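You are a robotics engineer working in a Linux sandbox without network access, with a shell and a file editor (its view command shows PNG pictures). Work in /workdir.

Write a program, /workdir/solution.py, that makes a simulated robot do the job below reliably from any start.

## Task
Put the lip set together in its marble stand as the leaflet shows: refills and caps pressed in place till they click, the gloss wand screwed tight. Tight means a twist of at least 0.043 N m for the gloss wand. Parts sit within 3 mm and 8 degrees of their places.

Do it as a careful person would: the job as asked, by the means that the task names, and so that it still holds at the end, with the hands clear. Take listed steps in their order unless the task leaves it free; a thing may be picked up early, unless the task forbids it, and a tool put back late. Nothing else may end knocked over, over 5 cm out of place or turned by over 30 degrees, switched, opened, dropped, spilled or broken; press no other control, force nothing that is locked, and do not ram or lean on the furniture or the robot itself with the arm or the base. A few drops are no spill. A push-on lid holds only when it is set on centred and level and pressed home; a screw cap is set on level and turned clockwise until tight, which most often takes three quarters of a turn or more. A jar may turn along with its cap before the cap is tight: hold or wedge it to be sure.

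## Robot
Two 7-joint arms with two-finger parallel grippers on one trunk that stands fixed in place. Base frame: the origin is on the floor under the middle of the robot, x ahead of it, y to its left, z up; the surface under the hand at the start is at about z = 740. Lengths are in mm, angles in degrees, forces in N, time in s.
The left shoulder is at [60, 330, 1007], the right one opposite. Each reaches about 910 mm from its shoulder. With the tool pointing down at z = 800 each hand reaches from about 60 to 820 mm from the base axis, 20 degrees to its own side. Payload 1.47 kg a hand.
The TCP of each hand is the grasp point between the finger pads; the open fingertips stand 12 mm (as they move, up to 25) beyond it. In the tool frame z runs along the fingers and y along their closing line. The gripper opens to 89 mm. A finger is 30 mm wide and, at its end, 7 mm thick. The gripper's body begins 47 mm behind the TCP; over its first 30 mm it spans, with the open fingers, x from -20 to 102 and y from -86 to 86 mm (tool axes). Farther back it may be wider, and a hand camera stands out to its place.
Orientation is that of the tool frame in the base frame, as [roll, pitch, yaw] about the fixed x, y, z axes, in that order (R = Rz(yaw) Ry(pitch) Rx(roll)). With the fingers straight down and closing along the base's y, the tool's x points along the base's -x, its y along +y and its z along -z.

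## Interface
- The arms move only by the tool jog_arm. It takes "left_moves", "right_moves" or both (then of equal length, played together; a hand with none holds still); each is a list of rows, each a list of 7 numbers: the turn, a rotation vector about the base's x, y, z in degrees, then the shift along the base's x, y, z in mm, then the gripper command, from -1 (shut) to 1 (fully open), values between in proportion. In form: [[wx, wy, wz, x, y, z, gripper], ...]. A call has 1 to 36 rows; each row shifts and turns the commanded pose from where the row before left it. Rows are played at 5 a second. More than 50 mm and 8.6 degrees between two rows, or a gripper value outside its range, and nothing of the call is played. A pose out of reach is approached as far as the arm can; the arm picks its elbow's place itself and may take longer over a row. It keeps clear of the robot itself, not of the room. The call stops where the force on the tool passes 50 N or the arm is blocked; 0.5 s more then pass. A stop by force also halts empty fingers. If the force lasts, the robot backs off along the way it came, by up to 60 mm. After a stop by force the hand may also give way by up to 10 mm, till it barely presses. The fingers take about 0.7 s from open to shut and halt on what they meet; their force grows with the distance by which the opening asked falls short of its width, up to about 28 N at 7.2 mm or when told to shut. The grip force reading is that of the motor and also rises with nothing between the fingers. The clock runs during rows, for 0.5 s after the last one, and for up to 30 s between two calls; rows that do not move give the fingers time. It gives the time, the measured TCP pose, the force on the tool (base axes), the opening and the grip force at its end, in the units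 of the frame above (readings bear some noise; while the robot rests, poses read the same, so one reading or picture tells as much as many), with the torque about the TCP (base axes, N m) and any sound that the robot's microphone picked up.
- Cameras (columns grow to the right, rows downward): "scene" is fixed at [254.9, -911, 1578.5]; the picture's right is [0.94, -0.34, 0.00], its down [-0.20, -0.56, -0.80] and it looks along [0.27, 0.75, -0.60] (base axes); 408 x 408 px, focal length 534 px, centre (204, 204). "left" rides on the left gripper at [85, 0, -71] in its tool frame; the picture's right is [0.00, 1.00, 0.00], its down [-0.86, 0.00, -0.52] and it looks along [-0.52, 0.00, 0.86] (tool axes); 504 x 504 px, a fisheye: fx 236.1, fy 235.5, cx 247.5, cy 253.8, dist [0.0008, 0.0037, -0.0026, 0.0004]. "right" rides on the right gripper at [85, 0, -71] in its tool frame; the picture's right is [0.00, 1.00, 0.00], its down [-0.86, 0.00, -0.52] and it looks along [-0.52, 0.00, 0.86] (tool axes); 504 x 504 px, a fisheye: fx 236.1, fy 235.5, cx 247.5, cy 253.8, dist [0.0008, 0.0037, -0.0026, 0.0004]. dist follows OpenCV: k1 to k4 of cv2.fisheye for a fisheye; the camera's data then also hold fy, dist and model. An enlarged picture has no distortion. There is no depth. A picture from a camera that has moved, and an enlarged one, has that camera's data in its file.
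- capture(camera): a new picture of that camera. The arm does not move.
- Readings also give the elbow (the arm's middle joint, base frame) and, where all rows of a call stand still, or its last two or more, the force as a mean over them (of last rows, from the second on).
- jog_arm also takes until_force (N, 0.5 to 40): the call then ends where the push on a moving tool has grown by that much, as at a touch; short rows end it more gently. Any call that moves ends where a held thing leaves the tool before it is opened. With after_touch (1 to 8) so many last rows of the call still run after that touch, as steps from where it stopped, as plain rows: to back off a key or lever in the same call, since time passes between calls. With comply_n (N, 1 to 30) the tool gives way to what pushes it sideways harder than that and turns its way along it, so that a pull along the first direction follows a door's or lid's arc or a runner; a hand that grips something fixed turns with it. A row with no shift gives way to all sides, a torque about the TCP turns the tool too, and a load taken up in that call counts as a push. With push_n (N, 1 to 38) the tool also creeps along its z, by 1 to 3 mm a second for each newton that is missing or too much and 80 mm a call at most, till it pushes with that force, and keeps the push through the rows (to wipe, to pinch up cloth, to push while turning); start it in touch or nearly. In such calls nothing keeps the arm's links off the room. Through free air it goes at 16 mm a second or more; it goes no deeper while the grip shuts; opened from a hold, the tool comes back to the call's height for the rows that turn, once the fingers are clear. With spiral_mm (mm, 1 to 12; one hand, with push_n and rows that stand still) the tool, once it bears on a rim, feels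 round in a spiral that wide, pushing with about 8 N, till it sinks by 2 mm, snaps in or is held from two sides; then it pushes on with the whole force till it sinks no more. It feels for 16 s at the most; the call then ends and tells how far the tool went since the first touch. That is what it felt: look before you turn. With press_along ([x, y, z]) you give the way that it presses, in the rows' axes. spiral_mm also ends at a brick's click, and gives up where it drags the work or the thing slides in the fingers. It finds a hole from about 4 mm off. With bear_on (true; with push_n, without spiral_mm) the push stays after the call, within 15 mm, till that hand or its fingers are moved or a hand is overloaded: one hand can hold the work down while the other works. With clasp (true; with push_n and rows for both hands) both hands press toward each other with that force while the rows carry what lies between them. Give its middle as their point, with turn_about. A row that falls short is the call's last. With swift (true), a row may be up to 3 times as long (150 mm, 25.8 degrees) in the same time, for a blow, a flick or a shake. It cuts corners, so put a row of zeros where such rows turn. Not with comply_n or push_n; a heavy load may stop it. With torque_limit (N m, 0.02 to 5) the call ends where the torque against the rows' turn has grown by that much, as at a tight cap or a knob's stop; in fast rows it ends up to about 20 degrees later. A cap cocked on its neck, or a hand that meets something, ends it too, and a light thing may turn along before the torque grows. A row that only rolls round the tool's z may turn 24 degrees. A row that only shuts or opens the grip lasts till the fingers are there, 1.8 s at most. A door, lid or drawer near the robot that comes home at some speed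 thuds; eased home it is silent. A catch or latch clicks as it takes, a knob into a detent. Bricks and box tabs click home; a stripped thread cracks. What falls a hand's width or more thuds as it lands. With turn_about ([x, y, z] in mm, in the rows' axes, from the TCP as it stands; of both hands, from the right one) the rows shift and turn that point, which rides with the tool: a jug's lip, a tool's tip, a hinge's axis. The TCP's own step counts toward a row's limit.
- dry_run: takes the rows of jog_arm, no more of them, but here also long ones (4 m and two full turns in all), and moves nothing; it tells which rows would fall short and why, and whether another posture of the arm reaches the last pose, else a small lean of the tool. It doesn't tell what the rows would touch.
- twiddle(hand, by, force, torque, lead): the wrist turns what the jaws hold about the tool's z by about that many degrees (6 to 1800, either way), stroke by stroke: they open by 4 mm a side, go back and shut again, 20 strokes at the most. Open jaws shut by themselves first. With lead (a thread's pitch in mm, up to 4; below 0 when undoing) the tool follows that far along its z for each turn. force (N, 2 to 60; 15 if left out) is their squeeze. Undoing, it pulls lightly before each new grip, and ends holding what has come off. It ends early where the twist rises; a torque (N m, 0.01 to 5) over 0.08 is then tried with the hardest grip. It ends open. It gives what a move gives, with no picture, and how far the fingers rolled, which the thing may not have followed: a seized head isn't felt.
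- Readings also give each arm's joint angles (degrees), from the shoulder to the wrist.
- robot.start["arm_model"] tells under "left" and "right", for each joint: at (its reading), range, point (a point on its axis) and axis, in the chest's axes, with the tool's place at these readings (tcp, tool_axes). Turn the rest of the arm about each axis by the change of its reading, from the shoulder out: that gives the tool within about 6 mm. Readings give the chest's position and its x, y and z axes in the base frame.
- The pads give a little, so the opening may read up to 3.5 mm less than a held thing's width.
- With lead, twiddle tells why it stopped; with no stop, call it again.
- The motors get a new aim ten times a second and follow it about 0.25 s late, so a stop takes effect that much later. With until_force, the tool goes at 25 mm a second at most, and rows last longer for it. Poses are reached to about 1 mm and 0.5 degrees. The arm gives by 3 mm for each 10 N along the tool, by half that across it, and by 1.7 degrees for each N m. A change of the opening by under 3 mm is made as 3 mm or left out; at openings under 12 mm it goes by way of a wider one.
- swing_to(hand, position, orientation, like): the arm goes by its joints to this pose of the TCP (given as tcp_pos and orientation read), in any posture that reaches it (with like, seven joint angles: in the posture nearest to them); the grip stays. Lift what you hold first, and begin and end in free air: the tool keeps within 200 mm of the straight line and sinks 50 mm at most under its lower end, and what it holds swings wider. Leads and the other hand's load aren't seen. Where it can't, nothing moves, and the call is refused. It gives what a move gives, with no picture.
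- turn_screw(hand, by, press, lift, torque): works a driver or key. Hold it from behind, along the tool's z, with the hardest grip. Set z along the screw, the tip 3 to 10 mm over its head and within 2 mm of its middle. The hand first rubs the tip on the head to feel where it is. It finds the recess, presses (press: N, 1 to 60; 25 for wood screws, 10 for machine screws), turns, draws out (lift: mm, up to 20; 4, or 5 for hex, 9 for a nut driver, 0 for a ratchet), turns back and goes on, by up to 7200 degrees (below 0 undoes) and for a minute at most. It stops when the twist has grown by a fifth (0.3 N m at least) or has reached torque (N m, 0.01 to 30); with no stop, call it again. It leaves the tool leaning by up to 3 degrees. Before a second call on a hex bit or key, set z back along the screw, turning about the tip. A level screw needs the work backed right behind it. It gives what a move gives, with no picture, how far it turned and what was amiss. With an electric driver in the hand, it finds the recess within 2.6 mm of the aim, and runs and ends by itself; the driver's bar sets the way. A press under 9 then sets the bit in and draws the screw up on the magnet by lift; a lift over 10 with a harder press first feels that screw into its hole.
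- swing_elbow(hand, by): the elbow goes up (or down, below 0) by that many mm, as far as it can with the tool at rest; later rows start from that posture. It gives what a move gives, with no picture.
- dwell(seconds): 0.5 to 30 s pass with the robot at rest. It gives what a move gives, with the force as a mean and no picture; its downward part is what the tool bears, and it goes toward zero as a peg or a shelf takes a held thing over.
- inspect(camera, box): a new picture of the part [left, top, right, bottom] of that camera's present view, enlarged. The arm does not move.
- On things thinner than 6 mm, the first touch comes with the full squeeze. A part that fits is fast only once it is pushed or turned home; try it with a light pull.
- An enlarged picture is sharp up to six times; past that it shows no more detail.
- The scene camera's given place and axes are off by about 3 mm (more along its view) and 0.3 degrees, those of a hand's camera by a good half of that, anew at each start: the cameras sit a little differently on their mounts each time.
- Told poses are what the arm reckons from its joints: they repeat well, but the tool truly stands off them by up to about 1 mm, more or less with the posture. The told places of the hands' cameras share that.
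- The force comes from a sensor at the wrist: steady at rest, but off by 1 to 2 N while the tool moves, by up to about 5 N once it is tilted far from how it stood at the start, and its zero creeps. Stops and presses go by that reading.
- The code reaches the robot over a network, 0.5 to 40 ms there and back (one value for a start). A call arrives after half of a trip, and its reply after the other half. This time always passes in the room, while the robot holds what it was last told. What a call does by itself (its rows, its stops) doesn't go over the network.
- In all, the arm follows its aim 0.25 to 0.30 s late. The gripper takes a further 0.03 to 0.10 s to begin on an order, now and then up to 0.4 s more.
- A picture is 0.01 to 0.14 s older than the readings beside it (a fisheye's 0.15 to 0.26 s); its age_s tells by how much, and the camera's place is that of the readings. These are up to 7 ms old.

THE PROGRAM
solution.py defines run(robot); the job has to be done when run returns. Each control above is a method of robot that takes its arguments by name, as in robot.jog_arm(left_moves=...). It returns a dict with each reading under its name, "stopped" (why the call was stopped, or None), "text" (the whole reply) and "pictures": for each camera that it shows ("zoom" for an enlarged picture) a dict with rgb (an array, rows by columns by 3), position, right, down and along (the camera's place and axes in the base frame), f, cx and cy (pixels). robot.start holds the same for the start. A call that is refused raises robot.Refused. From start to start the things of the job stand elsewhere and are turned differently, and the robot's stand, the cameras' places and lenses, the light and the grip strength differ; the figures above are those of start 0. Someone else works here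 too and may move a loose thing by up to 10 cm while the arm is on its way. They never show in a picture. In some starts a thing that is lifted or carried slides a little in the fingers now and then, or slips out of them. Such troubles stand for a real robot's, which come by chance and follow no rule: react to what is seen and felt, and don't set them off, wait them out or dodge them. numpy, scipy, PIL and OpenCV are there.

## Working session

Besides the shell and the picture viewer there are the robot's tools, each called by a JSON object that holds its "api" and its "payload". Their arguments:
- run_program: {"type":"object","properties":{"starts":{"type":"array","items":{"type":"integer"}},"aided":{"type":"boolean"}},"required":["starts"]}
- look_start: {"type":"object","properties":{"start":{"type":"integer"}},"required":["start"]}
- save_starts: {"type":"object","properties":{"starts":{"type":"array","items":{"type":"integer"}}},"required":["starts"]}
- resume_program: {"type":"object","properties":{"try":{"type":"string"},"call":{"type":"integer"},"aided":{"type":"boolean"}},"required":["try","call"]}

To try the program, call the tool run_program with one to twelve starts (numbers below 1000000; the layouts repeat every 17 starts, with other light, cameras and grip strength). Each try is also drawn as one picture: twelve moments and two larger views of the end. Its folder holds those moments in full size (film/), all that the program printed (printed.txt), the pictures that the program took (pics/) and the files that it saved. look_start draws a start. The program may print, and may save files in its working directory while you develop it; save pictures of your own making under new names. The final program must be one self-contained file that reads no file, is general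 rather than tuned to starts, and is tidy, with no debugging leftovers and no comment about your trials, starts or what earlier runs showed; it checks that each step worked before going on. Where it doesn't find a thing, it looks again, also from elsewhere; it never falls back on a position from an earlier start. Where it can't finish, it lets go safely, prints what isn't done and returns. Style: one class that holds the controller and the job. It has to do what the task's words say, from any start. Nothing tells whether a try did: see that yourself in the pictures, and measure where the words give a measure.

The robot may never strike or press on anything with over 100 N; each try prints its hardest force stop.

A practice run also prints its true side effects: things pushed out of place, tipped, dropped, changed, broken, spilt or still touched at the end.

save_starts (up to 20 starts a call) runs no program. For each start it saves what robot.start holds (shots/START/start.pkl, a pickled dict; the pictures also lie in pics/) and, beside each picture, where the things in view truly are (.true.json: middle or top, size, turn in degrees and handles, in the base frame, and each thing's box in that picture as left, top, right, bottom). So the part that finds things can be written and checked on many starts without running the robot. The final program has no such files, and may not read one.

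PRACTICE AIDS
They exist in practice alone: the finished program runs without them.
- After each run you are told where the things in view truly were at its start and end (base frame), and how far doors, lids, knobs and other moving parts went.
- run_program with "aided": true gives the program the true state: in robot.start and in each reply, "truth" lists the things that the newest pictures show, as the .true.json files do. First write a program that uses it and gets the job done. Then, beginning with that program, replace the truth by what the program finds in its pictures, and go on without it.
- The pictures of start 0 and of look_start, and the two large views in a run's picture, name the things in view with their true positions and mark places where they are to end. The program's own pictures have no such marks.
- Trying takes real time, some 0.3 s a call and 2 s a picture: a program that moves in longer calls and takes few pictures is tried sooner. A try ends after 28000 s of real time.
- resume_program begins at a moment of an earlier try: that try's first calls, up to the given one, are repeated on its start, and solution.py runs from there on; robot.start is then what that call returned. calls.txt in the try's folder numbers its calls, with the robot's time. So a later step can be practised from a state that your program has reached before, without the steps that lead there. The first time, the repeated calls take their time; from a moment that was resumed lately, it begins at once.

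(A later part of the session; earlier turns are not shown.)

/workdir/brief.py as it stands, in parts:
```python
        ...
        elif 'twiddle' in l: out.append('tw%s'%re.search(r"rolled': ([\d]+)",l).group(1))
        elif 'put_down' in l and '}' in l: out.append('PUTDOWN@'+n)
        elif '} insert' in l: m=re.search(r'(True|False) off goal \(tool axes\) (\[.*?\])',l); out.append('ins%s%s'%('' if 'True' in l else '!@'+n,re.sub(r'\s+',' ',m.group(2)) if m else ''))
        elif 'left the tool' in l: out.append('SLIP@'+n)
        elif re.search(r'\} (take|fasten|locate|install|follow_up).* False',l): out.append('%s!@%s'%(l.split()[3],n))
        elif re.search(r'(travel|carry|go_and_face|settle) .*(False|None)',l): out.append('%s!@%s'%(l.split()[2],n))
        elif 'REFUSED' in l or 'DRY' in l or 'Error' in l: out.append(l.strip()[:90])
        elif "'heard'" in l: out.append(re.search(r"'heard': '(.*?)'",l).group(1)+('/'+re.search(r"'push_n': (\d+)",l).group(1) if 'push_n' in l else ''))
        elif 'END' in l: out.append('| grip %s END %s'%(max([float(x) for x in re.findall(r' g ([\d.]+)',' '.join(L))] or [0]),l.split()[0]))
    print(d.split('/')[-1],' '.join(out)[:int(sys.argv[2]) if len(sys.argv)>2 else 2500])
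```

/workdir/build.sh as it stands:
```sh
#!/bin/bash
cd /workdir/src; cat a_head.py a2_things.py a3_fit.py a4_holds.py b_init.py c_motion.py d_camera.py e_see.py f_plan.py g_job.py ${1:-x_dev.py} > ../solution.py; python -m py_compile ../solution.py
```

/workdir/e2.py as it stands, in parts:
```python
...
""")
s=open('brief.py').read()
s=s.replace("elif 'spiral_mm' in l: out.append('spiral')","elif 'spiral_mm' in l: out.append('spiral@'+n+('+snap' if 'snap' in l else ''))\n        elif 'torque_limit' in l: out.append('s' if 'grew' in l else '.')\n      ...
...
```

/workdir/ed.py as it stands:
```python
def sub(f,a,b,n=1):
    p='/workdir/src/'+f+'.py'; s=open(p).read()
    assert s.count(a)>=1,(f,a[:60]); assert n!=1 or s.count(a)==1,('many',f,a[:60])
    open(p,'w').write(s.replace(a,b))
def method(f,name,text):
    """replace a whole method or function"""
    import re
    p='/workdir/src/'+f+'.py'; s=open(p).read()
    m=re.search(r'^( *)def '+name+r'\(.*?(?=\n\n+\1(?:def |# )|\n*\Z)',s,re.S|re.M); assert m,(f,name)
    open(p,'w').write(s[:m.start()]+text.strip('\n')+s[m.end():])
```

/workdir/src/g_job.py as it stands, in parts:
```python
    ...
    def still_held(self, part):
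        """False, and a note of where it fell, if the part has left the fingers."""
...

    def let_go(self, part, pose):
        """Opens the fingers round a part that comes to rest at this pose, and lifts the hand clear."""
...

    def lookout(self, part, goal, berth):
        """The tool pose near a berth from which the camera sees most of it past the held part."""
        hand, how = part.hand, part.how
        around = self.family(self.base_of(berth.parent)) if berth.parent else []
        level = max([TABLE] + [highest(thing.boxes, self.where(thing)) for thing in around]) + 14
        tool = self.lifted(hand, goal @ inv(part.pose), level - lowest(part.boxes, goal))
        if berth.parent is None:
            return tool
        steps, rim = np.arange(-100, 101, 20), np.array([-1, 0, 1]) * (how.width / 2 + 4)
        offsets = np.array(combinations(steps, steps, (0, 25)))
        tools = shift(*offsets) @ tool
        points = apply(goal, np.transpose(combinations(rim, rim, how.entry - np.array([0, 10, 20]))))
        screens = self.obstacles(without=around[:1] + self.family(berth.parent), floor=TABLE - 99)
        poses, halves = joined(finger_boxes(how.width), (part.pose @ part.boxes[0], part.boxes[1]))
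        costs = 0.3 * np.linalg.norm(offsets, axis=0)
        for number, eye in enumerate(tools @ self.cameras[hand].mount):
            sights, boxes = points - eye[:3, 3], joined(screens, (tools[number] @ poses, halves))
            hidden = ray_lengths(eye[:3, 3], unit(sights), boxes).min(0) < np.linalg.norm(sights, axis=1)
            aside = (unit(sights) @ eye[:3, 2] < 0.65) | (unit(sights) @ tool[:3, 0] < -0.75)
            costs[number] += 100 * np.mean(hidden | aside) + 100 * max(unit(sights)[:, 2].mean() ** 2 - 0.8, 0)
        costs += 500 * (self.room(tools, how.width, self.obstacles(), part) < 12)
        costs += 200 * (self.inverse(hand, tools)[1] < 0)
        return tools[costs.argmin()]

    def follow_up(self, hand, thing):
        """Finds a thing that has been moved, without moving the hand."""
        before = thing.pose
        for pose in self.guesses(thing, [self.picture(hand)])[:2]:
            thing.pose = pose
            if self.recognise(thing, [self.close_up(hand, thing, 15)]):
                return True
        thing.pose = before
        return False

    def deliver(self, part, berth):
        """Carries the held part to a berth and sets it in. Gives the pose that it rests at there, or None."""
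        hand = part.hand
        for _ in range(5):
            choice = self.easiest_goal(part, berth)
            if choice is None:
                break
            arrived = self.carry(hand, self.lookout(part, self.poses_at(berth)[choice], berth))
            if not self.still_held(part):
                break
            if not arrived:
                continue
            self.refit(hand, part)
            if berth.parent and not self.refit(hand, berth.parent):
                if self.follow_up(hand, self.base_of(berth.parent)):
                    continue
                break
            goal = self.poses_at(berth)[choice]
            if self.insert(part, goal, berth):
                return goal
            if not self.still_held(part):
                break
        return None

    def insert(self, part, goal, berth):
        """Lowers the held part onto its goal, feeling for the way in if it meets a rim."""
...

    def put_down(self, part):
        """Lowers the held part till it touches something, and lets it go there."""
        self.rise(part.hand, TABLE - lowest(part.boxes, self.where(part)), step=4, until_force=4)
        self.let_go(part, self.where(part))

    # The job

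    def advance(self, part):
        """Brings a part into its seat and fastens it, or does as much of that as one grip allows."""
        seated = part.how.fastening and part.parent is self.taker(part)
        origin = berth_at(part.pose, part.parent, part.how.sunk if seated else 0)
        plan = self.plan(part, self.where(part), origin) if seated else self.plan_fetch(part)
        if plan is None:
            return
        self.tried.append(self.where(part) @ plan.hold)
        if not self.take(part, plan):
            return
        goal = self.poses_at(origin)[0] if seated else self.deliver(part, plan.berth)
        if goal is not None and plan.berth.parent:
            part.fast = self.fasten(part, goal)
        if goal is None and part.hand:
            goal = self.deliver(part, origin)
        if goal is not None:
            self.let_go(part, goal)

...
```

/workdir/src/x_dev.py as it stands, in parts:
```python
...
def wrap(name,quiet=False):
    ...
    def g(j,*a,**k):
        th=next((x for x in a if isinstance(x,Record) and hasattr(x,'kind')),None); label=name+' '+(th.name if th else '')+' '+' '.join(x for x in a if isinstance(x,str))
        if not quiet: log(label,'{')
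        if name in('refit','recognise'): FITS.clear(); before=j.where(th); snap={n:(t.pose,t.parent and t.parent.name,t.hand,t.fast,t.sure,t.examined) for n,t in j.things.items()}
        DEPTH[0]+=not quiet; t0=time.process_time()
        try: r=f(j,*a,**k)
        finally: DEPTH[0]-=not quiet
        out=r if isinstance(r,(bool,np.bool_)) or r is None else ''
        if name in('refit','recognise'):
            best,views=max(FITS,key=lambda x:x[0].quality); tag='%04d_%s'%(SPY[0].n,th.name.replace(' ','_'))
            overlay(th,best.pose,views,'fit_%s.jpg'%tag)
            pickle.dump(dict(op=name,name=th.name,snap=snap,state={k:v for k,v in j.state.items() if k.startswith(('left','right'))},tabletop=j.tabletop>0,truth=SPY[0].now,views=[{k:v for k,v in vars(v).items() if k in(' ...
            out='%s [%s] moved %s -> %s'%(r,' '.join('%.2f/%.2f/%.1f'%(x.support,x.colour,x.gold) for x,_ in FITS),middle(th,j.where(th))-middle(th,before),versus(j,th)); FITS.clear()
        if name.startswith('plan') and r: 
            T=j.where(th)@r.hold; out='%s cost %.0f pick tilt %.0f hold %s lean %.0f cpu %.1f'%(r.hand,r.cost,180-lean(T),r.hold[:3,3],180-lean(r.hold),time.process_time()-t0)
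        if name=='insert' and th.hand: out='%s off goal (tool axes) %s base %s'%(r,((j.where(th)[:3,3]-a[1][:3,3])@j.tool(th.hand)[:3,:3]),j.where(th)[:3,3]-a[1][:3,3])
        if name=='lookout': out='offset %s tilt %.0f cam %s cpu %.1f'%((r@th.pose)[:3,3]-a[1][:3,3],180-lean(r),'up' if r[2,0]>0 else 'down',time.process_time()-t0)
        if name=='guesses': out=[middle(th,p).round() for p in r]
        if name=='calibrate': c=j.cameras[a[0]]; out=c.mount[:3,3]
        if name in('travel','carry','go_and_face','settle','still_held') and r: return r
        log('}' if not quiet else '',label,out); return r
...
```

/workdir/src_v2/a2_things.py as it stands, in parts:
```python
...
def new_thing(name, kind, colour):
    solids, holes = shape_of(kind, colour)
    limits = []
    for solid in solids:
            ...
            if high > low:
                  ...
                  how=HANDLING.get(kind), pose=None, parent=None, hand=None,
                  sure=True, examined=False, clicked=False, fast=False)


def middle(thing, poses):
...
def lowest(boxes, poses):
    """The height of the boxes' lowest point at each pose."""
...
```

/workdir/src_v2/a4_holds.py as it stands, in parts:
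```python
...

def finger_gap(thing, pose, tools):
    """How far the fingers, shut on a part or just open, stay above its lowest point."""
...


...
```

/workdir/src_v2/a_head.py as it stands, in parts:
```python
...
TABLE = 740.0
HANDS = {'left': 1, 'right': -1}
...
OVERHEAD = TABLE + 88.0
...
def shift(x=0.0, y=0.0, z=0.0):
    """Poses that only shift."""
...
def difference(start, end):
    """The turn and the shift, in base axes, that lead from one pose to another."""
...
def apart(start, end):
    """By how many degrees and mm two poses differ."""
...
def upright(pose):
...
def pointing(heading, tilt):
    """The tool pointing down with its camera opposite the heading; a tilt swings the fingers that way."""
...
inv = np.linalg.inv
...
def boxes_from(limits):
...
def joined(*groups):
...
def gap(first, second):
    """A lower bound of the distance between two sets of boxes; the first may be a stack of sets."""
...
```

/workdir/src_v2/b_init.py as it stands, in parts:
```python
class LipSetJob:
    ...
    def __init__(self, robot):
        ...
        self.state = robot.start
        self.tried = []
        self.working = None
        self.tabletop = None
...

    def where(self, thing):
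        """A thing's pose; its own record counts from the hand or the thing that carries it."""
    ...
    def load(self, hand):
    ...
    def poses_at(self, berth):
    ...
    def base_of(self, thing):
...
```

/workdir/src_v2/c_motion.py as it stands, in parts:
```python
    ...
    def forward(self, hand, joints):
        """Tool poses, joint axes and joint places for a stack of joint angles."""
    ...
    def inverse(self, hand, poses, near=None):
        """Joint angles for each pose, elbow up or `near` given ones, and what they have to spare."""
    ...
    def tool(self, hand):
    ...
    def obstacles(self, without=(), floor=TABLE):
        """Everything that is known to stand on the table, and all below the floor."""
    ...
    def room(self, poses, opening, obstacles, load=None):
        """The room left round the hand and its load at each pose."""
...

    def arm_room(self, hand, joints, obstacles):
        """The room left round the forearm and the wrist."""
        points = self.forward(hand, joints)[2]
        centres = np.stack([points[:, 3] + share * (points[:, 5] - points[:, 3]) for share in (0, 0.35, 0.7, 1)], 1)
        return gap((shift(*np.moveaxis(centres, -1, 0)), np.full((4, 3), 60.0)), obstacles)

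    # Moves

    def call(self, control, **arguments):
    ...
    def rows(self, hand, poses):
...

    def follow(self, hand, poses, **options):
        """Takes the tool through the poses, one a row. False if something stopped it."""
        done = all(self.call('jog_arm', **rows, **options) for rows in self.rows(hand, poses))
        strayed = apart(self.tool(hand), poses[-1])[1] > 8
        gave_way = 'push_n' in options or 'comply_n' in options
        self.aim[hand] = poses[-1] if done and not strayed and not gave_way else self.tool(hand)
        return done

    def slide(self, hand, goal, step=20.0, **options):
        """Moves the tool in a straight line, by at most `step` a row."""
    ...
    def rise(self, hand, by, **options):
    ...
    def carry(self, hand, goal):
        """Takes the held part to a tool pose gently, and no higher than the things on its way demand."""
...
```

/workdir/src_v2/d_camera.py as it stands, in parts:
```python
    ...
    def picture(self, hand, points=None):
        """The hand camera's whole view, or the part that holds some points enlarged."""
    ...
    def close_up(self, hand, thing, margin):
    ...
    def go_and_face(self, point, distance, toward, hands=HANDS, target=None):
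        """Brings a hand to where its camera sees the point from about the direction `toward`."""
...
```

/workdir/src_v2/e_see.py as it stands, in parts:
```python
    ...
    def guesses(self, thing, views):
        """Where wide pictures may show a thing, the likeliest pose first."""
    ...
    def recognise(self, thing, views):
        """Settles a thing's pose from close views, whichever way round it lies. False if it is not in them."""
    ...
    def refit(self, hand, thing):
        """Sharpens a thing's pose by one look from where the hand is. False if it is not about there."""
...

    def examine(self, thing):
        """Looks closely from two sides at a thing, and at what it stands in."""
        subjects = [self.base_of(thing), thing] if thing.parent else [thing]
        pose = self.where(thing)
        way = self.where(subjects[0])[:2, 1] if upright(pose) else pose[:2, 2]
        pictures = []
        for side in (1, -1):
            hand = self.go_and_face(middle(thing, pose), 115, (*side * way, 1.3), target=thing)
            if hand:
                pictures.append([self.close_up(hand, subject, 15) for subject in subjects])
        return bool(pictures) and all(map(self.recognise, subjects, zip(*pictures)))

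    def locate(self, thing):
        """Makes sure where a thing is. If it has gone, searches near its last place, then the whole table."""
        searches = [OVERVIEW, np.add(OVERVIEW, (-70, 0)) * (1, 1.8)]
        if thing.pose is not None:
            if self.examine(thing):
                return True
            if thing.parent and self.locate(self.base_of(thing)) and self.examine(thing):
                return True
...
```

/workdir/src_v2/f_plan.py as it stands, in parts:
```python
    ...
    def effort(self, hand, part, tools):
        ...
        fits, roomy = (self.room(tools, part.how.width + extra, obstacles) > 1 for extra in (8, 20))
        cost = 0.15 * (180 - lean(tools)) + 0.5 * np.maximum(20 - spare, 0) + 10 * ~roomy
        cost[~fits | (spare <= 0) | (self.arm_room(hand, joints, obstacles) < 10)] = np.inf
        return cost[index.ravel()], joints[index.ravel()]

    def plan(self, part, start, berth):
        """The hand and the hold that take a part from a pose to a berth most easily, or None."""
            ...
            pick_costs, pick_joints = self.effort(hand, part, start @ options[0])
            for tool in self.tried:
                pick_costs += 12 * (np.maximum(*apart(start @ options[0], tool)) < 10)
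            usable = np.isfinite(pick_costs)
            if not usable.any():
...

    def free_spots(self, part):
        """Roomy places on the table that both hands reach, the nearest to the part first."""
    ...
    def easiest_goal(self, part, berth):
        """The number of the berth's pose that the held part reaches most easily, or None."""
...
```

```bash
cd /workdir && cat > e3.py <<'E'
from ed import *
method('c_motion','follow','''
    def follow(self, hand, poses, **options):
        """Takes the tool through the poses, one a row. False if something stopped it or it fell short."""
        done = all(self.call('jog_arm', **rows, **options) for rows in self.rows(hand, poses))
        done = done and apart(self.tool(hand), poses[-1])[1] < 8
        gave_way = 'push_n' in options or 'comply_n' in options
        self.aim[hand] = poses[-1] if done and not gave_way else self.tool(hand)
        return done
''')
method('c_motion','arm_room','''
    def arm_room(self, hand, joints, obstacles):
        """The room left round the forearm and the wrist; the trunk and the other arm, parked, count too."""
        side, points = -HANDS[hand], self.forward(hand, joints)[2]
        robot = boxes_from([(-200, 130, -400, 400, 0, 1090), (-200, 420, 420 * side, 700 * side, 1000, 1500)])
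        centres = np.linspace(points[:, 3], points[:, 5], 4, axis=1)
        return gap((shift(*np.moveaxis(centres, -1, 0)), np.full((4, 3), 60.0)), joined(obstacles, robot))
''')
method('c_motion','settle','''
    def settle(self, hand, goal):
        """Slides to a pose and takes out what the tool, or the foot of its load, falls short by."""
        point = self.load(hand).pose if self.load(hand) else np.eye(4)
        if not self.slide(hand, goal, 10):
            return False
        for _ in range(2):
            offset = difference(self.tool(hand) @ point, goal @ point)[1]
            if np.linalg.norm(offset[:2]) > 0.25:
                self.slide(hand, shift(*offset) @ self.aim[hand])
        return True
''')
sub('b_init',"        self.tried = []\n","")
sub('a2_things',"sure=True, examined=False, clicked=False, fast=False)","sure=True, examined=False, clicked=False, fast=False, tried=[])")
sub('f_plan',"""            for tool in self.tried:
                pick_costs += 12 * (np.maximum(*apart(start @ options[0], tool)) < 10)
""","")
sub('f_plan',"0.5 * np.maximum(20 - spare, 0) + 10 * ~roomy\n","0.5 * np.maximum(20 - spare, 0) + 10 * ~roomy\n        cost += 12 * repeats(part, tools, 10)\n")
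sub('a4_holds',"def finger_gap(","""def repeats(part, tools, within_mm):
    \"\"\"How often a hand has already been at about each tool pose for the sake of a part.\"\"\"
    return sum((angle < 10) & (distance < within_mm) for angle, distance in (apart(tools, old) for old in part.tried))


def finger_gap(""")
sub('g_job',"self.tried.append(self.where(part) @ plan.hold)","part.tried.append(self.where(part) @ plan.hold)")
sub('g_job',"""        costs += 500 * (self.room(tools, how.width, self.obstacles(), part) < 12)
        costs += 200 * (self.inverse(hand, tools)[1] < 0)
        return tools[costs.argmin()]
""","""        (joints, spare), obstacles = self.inverse(hand, tools), self.obstacles()
        costs += 500 * (self.room(tools, how.width, obstacles, part) < 12) + 30 * repeats(part, tools, 40)
        costs += 200 * ((spare < 0) | (self.arm_room(hand, joints, obstacles) < 10))
        return tools[costs.argmin()]
""")
method('g_job','deliver','''
    def deliver(self, part, berth):
        """Carries the held part to a berth and sets it in. Gives the pose that it rests at there, or None."""
        hand = part.hand
        for _ in range(4):
            choice = self.easiest_goal(part, berth) if self.still_held(part) else None
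            if choice is None:
                break
            goal = self.poses_at(berth)[choice]
            lookout = self.lookout(part, goal, berth)
            part.tried += [lookout, goal @ inv(part.pose)]
            if not (self.carry(hand, lookout) and self.still_held(part)):
                continue
            self.refit(hand, part)
            if berth.parent and not self.refit(hand, berth.parent):
                self.follow_up(hand, self.base_of(berth.parent))
            elif self.insert(part, self.poses_at(berth)[choice], berth):
                return self.poses_at(berth)[choice]
        return None
''')
method('g_job','follow_up','''
    def follow_up(self, hand, thing):
        """Looks for a thing that may have been moved, without moving the hand."""
        before = thing.pose
        for pose in self.guesses(thing, [self.picture(hand)])[:2]:
            thing.pose = pose
            if self.recognise(thing, [self.close_up(hand, thing, 15)]):
                return
            thing.pose, thing.sure = before, True
''')
method('g_job','put_down','''
    def put_down(self, part):
        """Lowers the held part onto a free spot of the table, however it lies in the hand."""
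        hand = part.hand
        any(self.carry(hand, shift(*spot, OVERHEAD + 90) @ pointing(180, 0)) for spot in self.free_spots(part))
        self.rise(hand, TABLE - lowest(part.boxes, self.where(part)), step=4, until_force=4)
        if self.still_held(part):
            self.let_go(part, self.where(part))
''')
sub('g_job',"""        if goal is None and part.hand:
""","""        if goal is None:
""")
method('e_see','examine','''
    def examine(self, thing):
        """Looks closely from two sides at a thing, and at what it stands in; again if it lay off the aim."""
        for _ in range(3):
            subjects = [self.base_of(thing), thing] if thing.parent else [thing]
            pose = self.where(thing)
            way = self.where(subjects[0])[:2, 1] if upright(pose) else pose[:2, 2]
            pictures = []
            for side in (1, -1):
                hand = self.go_and_face(middle(thing, pose), 115, (*side * way, 1.3), target=thing)
                if hand:
                    pictures.append([self.close_up(hand, subject, 15) for subject in subjects])
            if not (pictures and all(map(self.recognise, subjects, zip(*pictures)))):
                return False
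            found = self.where(thing)
            if np.linalg.norm(middle(thing, found) - middle(thing, pose)) < 16 and abs(found[:, 2] @ pose[:, 2]) > 0.8:
                break
        return True
''')
sub('x_dev',"if name in('travel','carry','go_and_face','settle','still_held') and r: return r","if name in('travel','carry','go_and_face','settle','still_held') and r or name=='still_held' and not had: return r")
sub('x_dev',"        DEPTH[0]+=not quiet;","        had=th and th.hand; DEPTH[0]+=not quiet;")
s=open('brief.py').read()
s=s.replace("elif 'left the tool' in l: out.append('SLIP@'+n)","elif 'still_held' in l: out.append('SLIP@'+n)\n        elif 'follow_up' in l and '}' in l: out.append('FOLLOW@'+n)")
s=s.replace("out.append('ins%s%s'%('' if 'True' in l else '!@'+n,re.sub(r'\\s+',' ',m.group(2)) if m else ''))","out.append('ins' if 'True' in l else 'ins!@'+n+(re.sub(r'\\s+',' ',m.group(2)) if m else ''))")
s=s.replace("'%s!@%s'%(l.split()[2],n))\n        elif 'REFUSED'","'%s!@%s'%(l.split()[2],n))\n        elif 'REFUSED'")
s=s.replace("' '.join(out)[:","' '.join(out).replace('noplan DETOUR','DET').replace(' ins snap','').replace(' ins |',' |')[:")
open('brief.py','w').write(s)
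E
python e3.py && ./build.sh && python t_plan.py $(seq 0 16) 2>&1 | cut -c1-170
```

```text
0 4s bcas r60/30/30 | pcas l20/0/0 | ttub l17/30/30 | rref r15/0/0 | pref r15/0/0 | bcap l27/30/60 | pcap r30/30/60 | wwan r11/15/15
1 4s bcas l21/0/0 | pcas l20/0/0 | ttub l7/0/0 | rref r15/0/0 | pref r15/0/0 | bcap l26/15/75 | pcap l22/15/75 | wwan r6/0/0
2 7s bcas r23/0/0 | pcas r20/0/0 | ttub r10/0/0 | rref r20/0/0 | pref r19/0/0 | bcap DETOUR | pcap DETOUR | wwan r11/15/15
3 4s bcas l28/0/0 | pcas l20/0/0 | ttub r7/0/0 | rref l24/15/15 | pref r21/0/0 | bcap l31/30/60 | pcap l26/60/30 | wwan r7/0/0
4 4s bcas l20/0/0 | pcas l34/15/15 | ttub l7/0/0 | rref r15/0/0 | pref r15/0/0 | bcap l32/30/60 | pcap l27/15/75 | wwan r6/0/0
5 8s bcas l20/0/0 | pcas l20/0/0 | ttub l7/0/0 | rref r15/0/0 | pref r15/0/0 | bcap DETOUR | pcap DETOUR | wwan r11/15/15
6 6s bcas l32/15/15 | pcas l20/0/0 | ttub r6/0/0 | rref r14/0/0 | pref l14/0/0 | bcap DETOUR | pcap l32/15/75 | wwan r8/0/0
7 7s bcas l21/0/0 | pcas l20/0/0 | ttub r7/0/0 | rref r15/0/0 | pref r15/0/0 | bcap DETOUR | pcap DETOUR | wwan r6/0/0
8 5s bcas l20/0/0 | pcas l33/15/15 | ttub r16/15/15 | rref l15/0/0 | pref l15/0/0 | bcap DETOUR | pcap l28/15/75 | wwan l11/15/15
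9 3s bcas r20/0/0 | pcas l20/0/0 | ttub r12/15/15 | rref r18/0/0 | pref r18/0/0 | bcap r23/15/75 | pcap l22/15/75 | wwan r11/15/15
10 6s bcas l59/75/75 | pcas l33/15/15 | ttub l16/15/15 | rref l28/30/30 | pref l24/15/15 | bcap l23/15/75 | pcap DETOUR | wwan l15/30/30
11 6s bcas l20/0/0 | pcas r20/0/0 | ttub r12/15/15 | rref r14/0/0 | pref r14/0/0 | bcap l27/15/75 | pcap DETOUR | wwan r6/0/0
12 6s bcas l22/0/0 | pcas l32/15/15 | ttub r12/15/15 | rref r14/0/0 | pref r14/0/0 | bcap l24/15/75 | pcap DETOUR | wwan r10/15/15
13 5s bcas l20/0/0 | pcas l20/0/0 | ttub r7/0/0 | rref r14/0/0 | pref r14/0/0 | bcap DETOUR | pcap l27/30/60 | wwan r6/0/0
14 3s bcas l21/0/0 | pcas l33/15/15 | ttub r19/30/30 | rref r15/0/0 | pref r15/0/0 | bcap l27/60/30 | pcap r28/15/75 | wwan r6/0/0
15 1s bcas l34/15/15 | pcas l22/0/0 | ttub r12/15/15 | red refill unseen | plum refill unseen | bcap l36/30/60 | pcap r22/15/75 | wand unseen
16 4s bcas l20/0/0 | pcas l20/0/0 | ttub r11/15/15 | rref r15/0/0 | pref r14/0/0 | bcap l24/15/75 | pcap r29/30/60 | wwan r6/0/0
```

{"api": "run_program", "payload": {"starts": [18,30,35,37,38,39,58,61,49,47], "aided": true}}

```text
start 18: the program ran to its end; ended at 1143 s after 797 calls; force stops 0; side effects: none; picture: runs/026_start18/film.png
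truly, at the start (base frame, mm): marble lipstick stand middle [436.0, -58.0, 753.0], turned 131.0 degrees; lipstick case middle [669.0, 357.0, 762.0], turned -45.0 degrees; lipstick case middle [583.0, 255.0, 762.0], turned 95.0 degrees; lip gloss tube middle [595.0, -5.0, 772.0], turned 93.0 degrees; lipstick refill middle [681.0, -241.0, 778.0], turned -117.0 degrees; square lipstick cap middle [652.0, 176.0, 752.0], turned 179.0 degrees; lipstick refill middle [701.0, -202.0, 778.0], turned -117.0 degrees; square lipstick cap middle [591.0, 364.0, 752.0], turned 91.0 degrees; gloss wand middle [656.0, -291.0, 799.0], turned -117.0 degrees; refill holder middle [678.0, -249.0, 771.0], turned -117.0 degrees
truly, at the end (base frame, mm): marble lipstick stand middle [437.0, -58.0, 753.0], turned 131.0 degrees; lipstick case middle [471.0, -98.0, 770.0], turned -49.0 degrees; lipstick case middle [437.0, -59.0, 770.0], turned 41.0 degrees; lip gloss tube middle [402.0, -19.0, 780.0], turned 41.0 degrees; square lipstick cap middle [471.0, -98.0, 806.0], turned 130.0 degrees; square lipstick cap middle [437.0, -59.0, 806.0], turned 41.0 degrees; gloss wand middle [402.0, -19.0, 805.0], turned -94.0 degrees

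start 30: the program ran to its end; ended at 1011 s after 692 calls; force stops 0; side effects: none; picture: runs/026_start30/film.png
truly, at the start (base frame, mm): marble lipstick stand middle [502.0, 57.0, 753.0], turned 92.0 degrees; lipstick case middle [686.0, 159.0, 762.0], turned 146.0 degrees; lipstick case middle [641.0, 275.0, 762.0], turned 60.0 degrees; lip gloss tube middle [673.0, -31.0, 772.0], turned -154.0 degrees; lipstick refill middle [626.0, -143.0, 778.0], turned -62.0 degrees; square lipstick cap middle [758.0, 254.0, 752.0], turned 101.0 degrees; lipstick refill middle [605.0, -104.0, 778.0], turned -62.0 degrees; square lipstick cap middle [516.0, 292.0, 752.0], turned 73.0 degrees; gloss wand middle [652.0, -192.0, 799.0], turned -62.0 degrees; refill holder middle [630.0, -150.0, 771.0], turned -62.0 degrees
truly, at the end (base frame, mm): marble lipstick stand middle [502.0, 57.0, 753.0], turned 92.0 degrees; lipstick case middle [504.0, 5.0, 770.0], turned -178.0 degrees; lipstick case middle [502.0, 57.0, 770.0], turned 2.0 degrees; lip gloss tube middle [500.0, 109.0, 780.0], turned -178.0 degrees; lipstick refill middle [504.0, 5.0, 790.0], turned -28.0 degrees; square lipstick cap middle [504.0, 5.0, 806.0], turned -178.0 degrees; lipstick refill middle [502.0, 57.0, 790.0], turned -30.0 degrees; square lipstick cap middle [502.0, 57.0, 806.0], turned -178.0 degrees; gloss wand middle [500.0, 109.0, 802.0], turned 168.0 degrees

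start 35: the program ran to its end; ended at 723 s after 484 calls; force stops 0; side effects: none; picture: runs/026_start35/film.png
truly, at the start (base frame, mm): marble lipstick stand middle [436.0, -58.0, 753.0], turned 131.0 degrees; lipstick case middle [670.0, 356.0, 762.0], turned -45.0 degrees; lipstick case middle [584.0, 255.0, 762.0], turned 95.0 degrees; lip gloss tube middle [595.0, -6.0, 772.0], turned 93.0 degrees; lipstick refill middle [681.0, -242.0, 778.0], turned -117.0 degrees; square lipstick cap middle [652.0, 176.0, 752.0], turned 179.0 degrees; lipstick refill middle [701.0, -202.0, 778.0], turned -117.0 degrees; square lipstick cap middle [591.0, 364.0, 752.0], turned 91.0 degrees; gloss wand middle [656.0, -292.0, 799.0], turned -117.0 degrees; refill holder middle [678.0, -249.0, 771.0], turned -117.0 degrees
truly, at the end (base frame, mm): marble lipstick stand middle [436.0, -58.0, 753.0], turned 131.0 degrees; lipstick case middle [470.0, -98.0, 770.0], turned -139.0 degrees; lipstick case middle [437.0, -59.0, 770.0], turned 41.0 degrees; lip gloss tube middle [403.0, -19.0, 780.0], turned 41.0 degrees; square lipstick cap middle [470.0, -98.0, 806.0], turned 41.0 degrees; square lipstick cap middle [437.0, -59.0, 806.0], turned 41.0 degrees; gloss wand middle [403.0, -19.0, 802.0], turned 71.0 degrees

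start 37: the program ran to its end; ended at 933 s after 631 calls; force stops 0; side effects: none; picture: runs/026_start37/film.png
truly, at the start (base frame, mm): marble lipstick stand middle [639.0, 45.0, 753.0], turned 158.0 degrees; lipstick case middle [543.0, 254.0, 762.0], turned -39.0 degrees; lipstick case middle [455.0, 13.0, 762.0], turned -100.0 degrees; lip gloss tube middle [658.0, -284.0, 772.0], turned 48.0 degrees; lipstick refill middle [514.0, -249.0, 778.0], turned -128.0 degrees; square lipstick cap middle [759.0, 155.0, 752.0], turned -27.0 degrees; lipstick refill middle [541.0, -214.0, 778.0], turned -128.0 degrees; square lipstick cap middle [583.0, 163.0, 752.0], turned -89.0 degrees; gloss wand middle [480.0, -293.0, 799.0], turned -128.0 degrees; refill holder middle [510.0, -255.0, 771.0], turned -128.0 degrees
truly, at the end (base frame, mm): marble lipstick stand middle [639.0, 45.0, 753.0], turned 158.0 degrees; lipstick case middle [688.0, 25.0, 770.0], turned 67.0 degrees; lipstick case middle [640.0, 46.0, 770.0], turned -112.0 degrees; lip gloss tube middle [591.0, 65.0, 780.0], turned 66.0 degrees; square lipstick cap middle [688.0, 25.0, 806.0], turned 157.0 degrees; lipstick refill middle [640.0, 46.0, 790.0], turned -53.0 degrees; square lipstick cap middle [640.0, 46.0, 806.0], turned 158.0 degrees; gloss wand middle [591.0, 65.0, 805.0], turned 114.0 degrees; refill holder middle [510.0, -255.0, 771.0], turned -128.0 degrees

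start 38: the program ran to its end; ended at 738 s after 495 calls; force stops 0; side effects: none; picture: runs/026_start38/film.png
truly, at the start (base frame, mm): marble lipstick stand middle [384.0, 66.0, 753.0], turned 25.0 degrees; lipstick case middle [485.0, 192.0, 762.0], turned -89.0 degrees; lipstick case middle [783.0, 399.0, 762.0], turned -76.0 degrees; lip gloss tube middle [676.0, 274.0, 772.0], turned -90.0 degrees; lipstick refill middle [643.0, -36.0, 778.0], turned -62.0 degrees; square lipstick cap middle [620.0, 317.0, 752.0], turned 130.0 degrees; lipstick refill middle [622.0, 3.0, 778.0], turned -62.0 degrees; square lipstick cap middle [497.0, 339.0, 752.0], turned 55.0 degrees; gloss wand middle [669.0, -85.0, 799.0], turned -62.0 degrees; refill holder middle [646.0, -43.0, 771.0], turned -62.0 degrees
truly, at the end (base frame, mm): marble lipstick stand middle [384.0, 66.0, 753.0], turned 25.0 degrees; lipstick case middle [337.0, 44.0, 770.0], turned -155.0 degrees; lipstick case middle [384.0, 65.0, 770.0], turned -155.0 degrees; lip gloss tube middle [431.0, 88.0, 780.0], turned -154.0 degrees; lipstick refill middle [337.0, 44.0, 790.0], turned -35.0 degrees; square lipstick cap middle [337.0, 44.0, 806.0], turned -64.0 degrees; lipstick refill middle [384.0, 65.0, 790.0], turned -80.0 degrees; square lipstick cap middle [384.0, 65.0, 806.0], turned 25.0 degrees; gloss wand middle [431.0, 88.0, 802.0], turned 116.0 degrees

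start 39: the program ran to its end; ended at 993 s after 671 calls; force stops 0; side effects: none; picture: runs/026_start39/film.png
truly, at the start (base frame, mm): marble lipstick stand middle [570.0, 62.0, 753.0], turned 41.0 degrees; lipstick case middle [504.0, -110.0, 762.0], turned -75.0 degrees; lipstick case middle [574.0, 283.0, 762.0], turned 100.0 degrees; lip gloss tube middle [445.0, -233.0, 772.0], turned 48.0 degrees; lipstick refill middle [684.0, -216.0, 778.0], turned -109.0 degrees; square lipstick cap middle [755.0, 159.0, 752.0], turned -149.0 degrees; lipstick refill middle [698.0, -175.0, 778.0], turned -109.0 degrees; square lipstick cap middle [655.0, 262.0, 752.0], turned 136.0 degrees; gloss wand middle [666.0, -269.0, 799.0], turned -109.0 degrees; refill holder middle [682.0, -224.0, 771.0], turned -109.0 degrees
truly, at the end (base frame, mm): marble lipstick stand middle [571.0, 62.0, 753.0], turned 41.0 degrees; lipstick case middle [532.0, 28.0, 770.0], turned -49.0 degrees; lipstick case middle [571.0, 62.0, 770.0], turned 41.0 degrees; lip gloss tube middle [610.0, 97.0, 780.0], turned 39.0 degrees; square lipstick cap middle [532.0, 28.0, 806.0], turned -49.0 degrees; square lipstick cap middle [571.0, 62.0, 806.0], turned 132.0 degrees; gloss wand middle [610.0, 97.0, 802.0], turned 129.0 degrees

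start 58: the program ran to its end; ended at 829 s after 576 calls; force stops 0; side effects: none; picture: runs/026_start58/film.png
truly, at the start (base frame, mm): marble lipstick stand middle [490.0, 29.0, 753.0], turned -46.0 degrees; lipstick case middle [617.0, 165.0, 762.0], turned -164.0 degrees; lipstick case middle [599.0, 277.0, 762.0], turned 12.0 degrees; lip gloss tube middle [679.0, -128.0, 772.0], turned 24.0 degrees; lipstick refill middle [588.0, -258.0, 778.0], turned -113.0 degrees; square lipstick cap middle [665.0, 19.0, 752.0], turned 176.0 degrees; lipstick refill middle [605.0, -217.0, 778.0], turned -113.0 degrees; square lipstick cap middle [694.0, 254.0, 752.0], turned -174.0 degrees; gloss wand middle [567.0, -310.0, 799.0], turned -113.0 degrees; refill holder middle [585.0, -265.0, 771.0], turned -113.0 degrees
truly, at the end (base frame, mm): marble lipstick stand middle [490.0, 29.0, 753.0], turned -46.0 degrees; lipstick case middle [454.0, 66.0, 770.0], turned 134.0 degrees; lipstick case middle [490.0, 29.0, 770.0], turned -46.0 degrees; lip gloss tube middle [526.0, -8.0, 780.0], turned 45.0 degrees; square lipstick cap middle [454.0, 66.0, 806.0], turned 44.0 degrees; square lipstick cap middle [490.0, 29.0, 806.0], turned 44.0 degrees; gloss wand middle [526.0, -8.0, 802.0], turned 76.0 degrees

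start 61: the program ran to its end; ended at 1085 s after 680 calls; force stops 0; side effects: none; picture: runs/026_start61/film.png
truly, at the start (base frame, mm): marble lipstick stand middle [776.0, 270.0, 753.0], turned 55.0 degrees; lipstick case middle [867.0, 394.0, 762.0], turned -126.0 degrees; lipstick case middle [588.0, 167.0, 762.0], turned -30.0 degrees; lip gloss tube middle [507.0, 184.0, 772.0], turned -116.0 degrees; lipstick refill middle [694.0, -84.0, 778.0], turned -94.0 degrees; square lipstick cap middle [597.0, 336.0, 752.0], turned -28.0 degrees; lipstick refill middle [697.0, -40.0, 778.0], turned -94.0 degrees; square lipstick cap middle [771.0, 56.0, 752.0], turned -99.0 degrees; gloss wand middle [690.0, -140.0, 799.0], turned -94.0 degrees
truly, at the end (base frame, mm): marble lipstick stand middle [777.0, 270.0, 753.0], turned 55.0 degrees; lipstick case middle [748.0, 228.0, 770.0], turned -125.0 degrees; lipstick case middle [777.0, 270.0, 770.0], turned 55.0 degrees; lip gloss tube middle [807.0, 313.0, 780.0], turned -127.0 degrees; lipstick refill middle [748.0, 228.0, 790.0], turned -64.0 degrees; square lipstick cap middle [748.0, 228.0, 806.0], turned -125.0 degrees; lipstick refill middle [777.0, 270.0, 790.0], turned -50.0 degrees; square lipstick cap middle [777.0, 270.0, 806.0], turned 55.0 degrees; gloss wand middle [807.0, 313.0, 802.0], turned 128.0 degrees

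start 49: the program ran to its end; ended at 870 s after 572 calls; force stops 0; side effects: none; picture: runs/026_start49/film.png
truly, at the start (base frame, mm): marble lipstick stand middle [405.0, 272.0, 753.0], turned -50.0 degrees; lipstick case middle [749.0, 197.0, 762.0], turned -48.0 degrees; lipstick case middle [681.0, 167.0, 762.0], turned -68.0 degrees; lip gloss tube middle [745.0, -94.0, 772.0], turned -73.0 degrees; lipstick refill middle [564.0, 9.0, 778.0], turned -62.0 degrees; square lipstick cap middle [557.0, 368.0, 752.0], turned 148.0 degrees; lipstick refill middle [544.0, 47.0, 778.0], turned -62.0 degrees; square lipstick cap middle [678.0, -27.0, 752.0], turned -58.0 degrees; gloss wand middle [591.0, -41.0, 799.0], turned -62.0 degrees; refill holder middle [568.0, 2.0, 771.0], turned -62.0 degrees
truly, at the end (base frame, mm): marble lipstick stand middle [406.0, 272.0, 753.0], turned -50.0 degrees; lipstick case middle [373.0, 311.0, 770.0], turned 40.0 degrees; lipstick case middle [406.0, 271.0, 770.0], turned -50.0 degrees; lip gloss tube middle [439.0, 232.0, 780.0], turned -49.0 degrees; lipstick refill middle [373.0, 311.0, 790.0], turned -95.0 degrees; square lipstick cap middle [373.0, 311.0, 806.0], turned 40.0 degrees; lipstick refill middle [406.0, 271.0, 790.0], turned -79.0 degrees; square lipstick cap middle [406.0, 271.0, 806.0], turned 40.0 degrees; gloss wand middle [439.0, 232.0, 802.0], turned 86.0 degrees

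start 47: the program ran to its end; ended at 774 s after 534 calls; force stops 0; side effects: none; picture: runs/026_start47/film.png
truly, at the start (base frame, mm): marble lipstick stand middle [502.0, 57.0, 753.0], turned 92.0 degrees; lipstick case middle [686.0, 159.0, 762.0], turned 146.0 degrees; lipstick case middle [641.0, 275.0, 762.0], turned 60.0 degrees; lip gloss tube middle [673.0, -31.0, 772.0], turned -154.0 degrees; lipstick refill middle [626.0, -143.0, 778.0], turned -62.0 degrees; square lipstick cap middle [758.0, 254.0, 752.0], turned 101.0 degrees; lipstick refill middle [605.0, -104.0, 778.0], turned -62.0 degrees; square lipstick cap middle [516.0, 292.0, 752.0], turned 73.0 degrees; gloss wand middle [652.0, -192.0, 799.0], turned -62.0 degrees; refill holder middle [630.0, -150.0, 771.0], turned -62.0 degrees
truly, at the end (base frame, mm): marble lipstick stand middle [502.0, 57.0, 753.0], turned 92.0 degrees; lipstick case middle [504.0, 5.0, 770.0], turned 92.0 degrees; lipstick case middle [502.0, 57.0, 770.0], turned 2.0 degrees; lip gloss tube middle [500.0, 109.0, 780.0], turned -176.0 degrees; lipstick refill middle [504.0, 5.0, 790.0], turned -48.0 degrees; square lipstick cap middle [504.0, 5.0, 806.0], turned -178.0 degrees; lipstick refill middle [502.0, 57.0, 790.0], turned -58.0 degrees; square lipstick cap middle [502.0, 57.0, 806.0], turned 92.0 degrees; gloss wand middle [500.0, 109.0, 802.0], turned 170.0 degrees
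```

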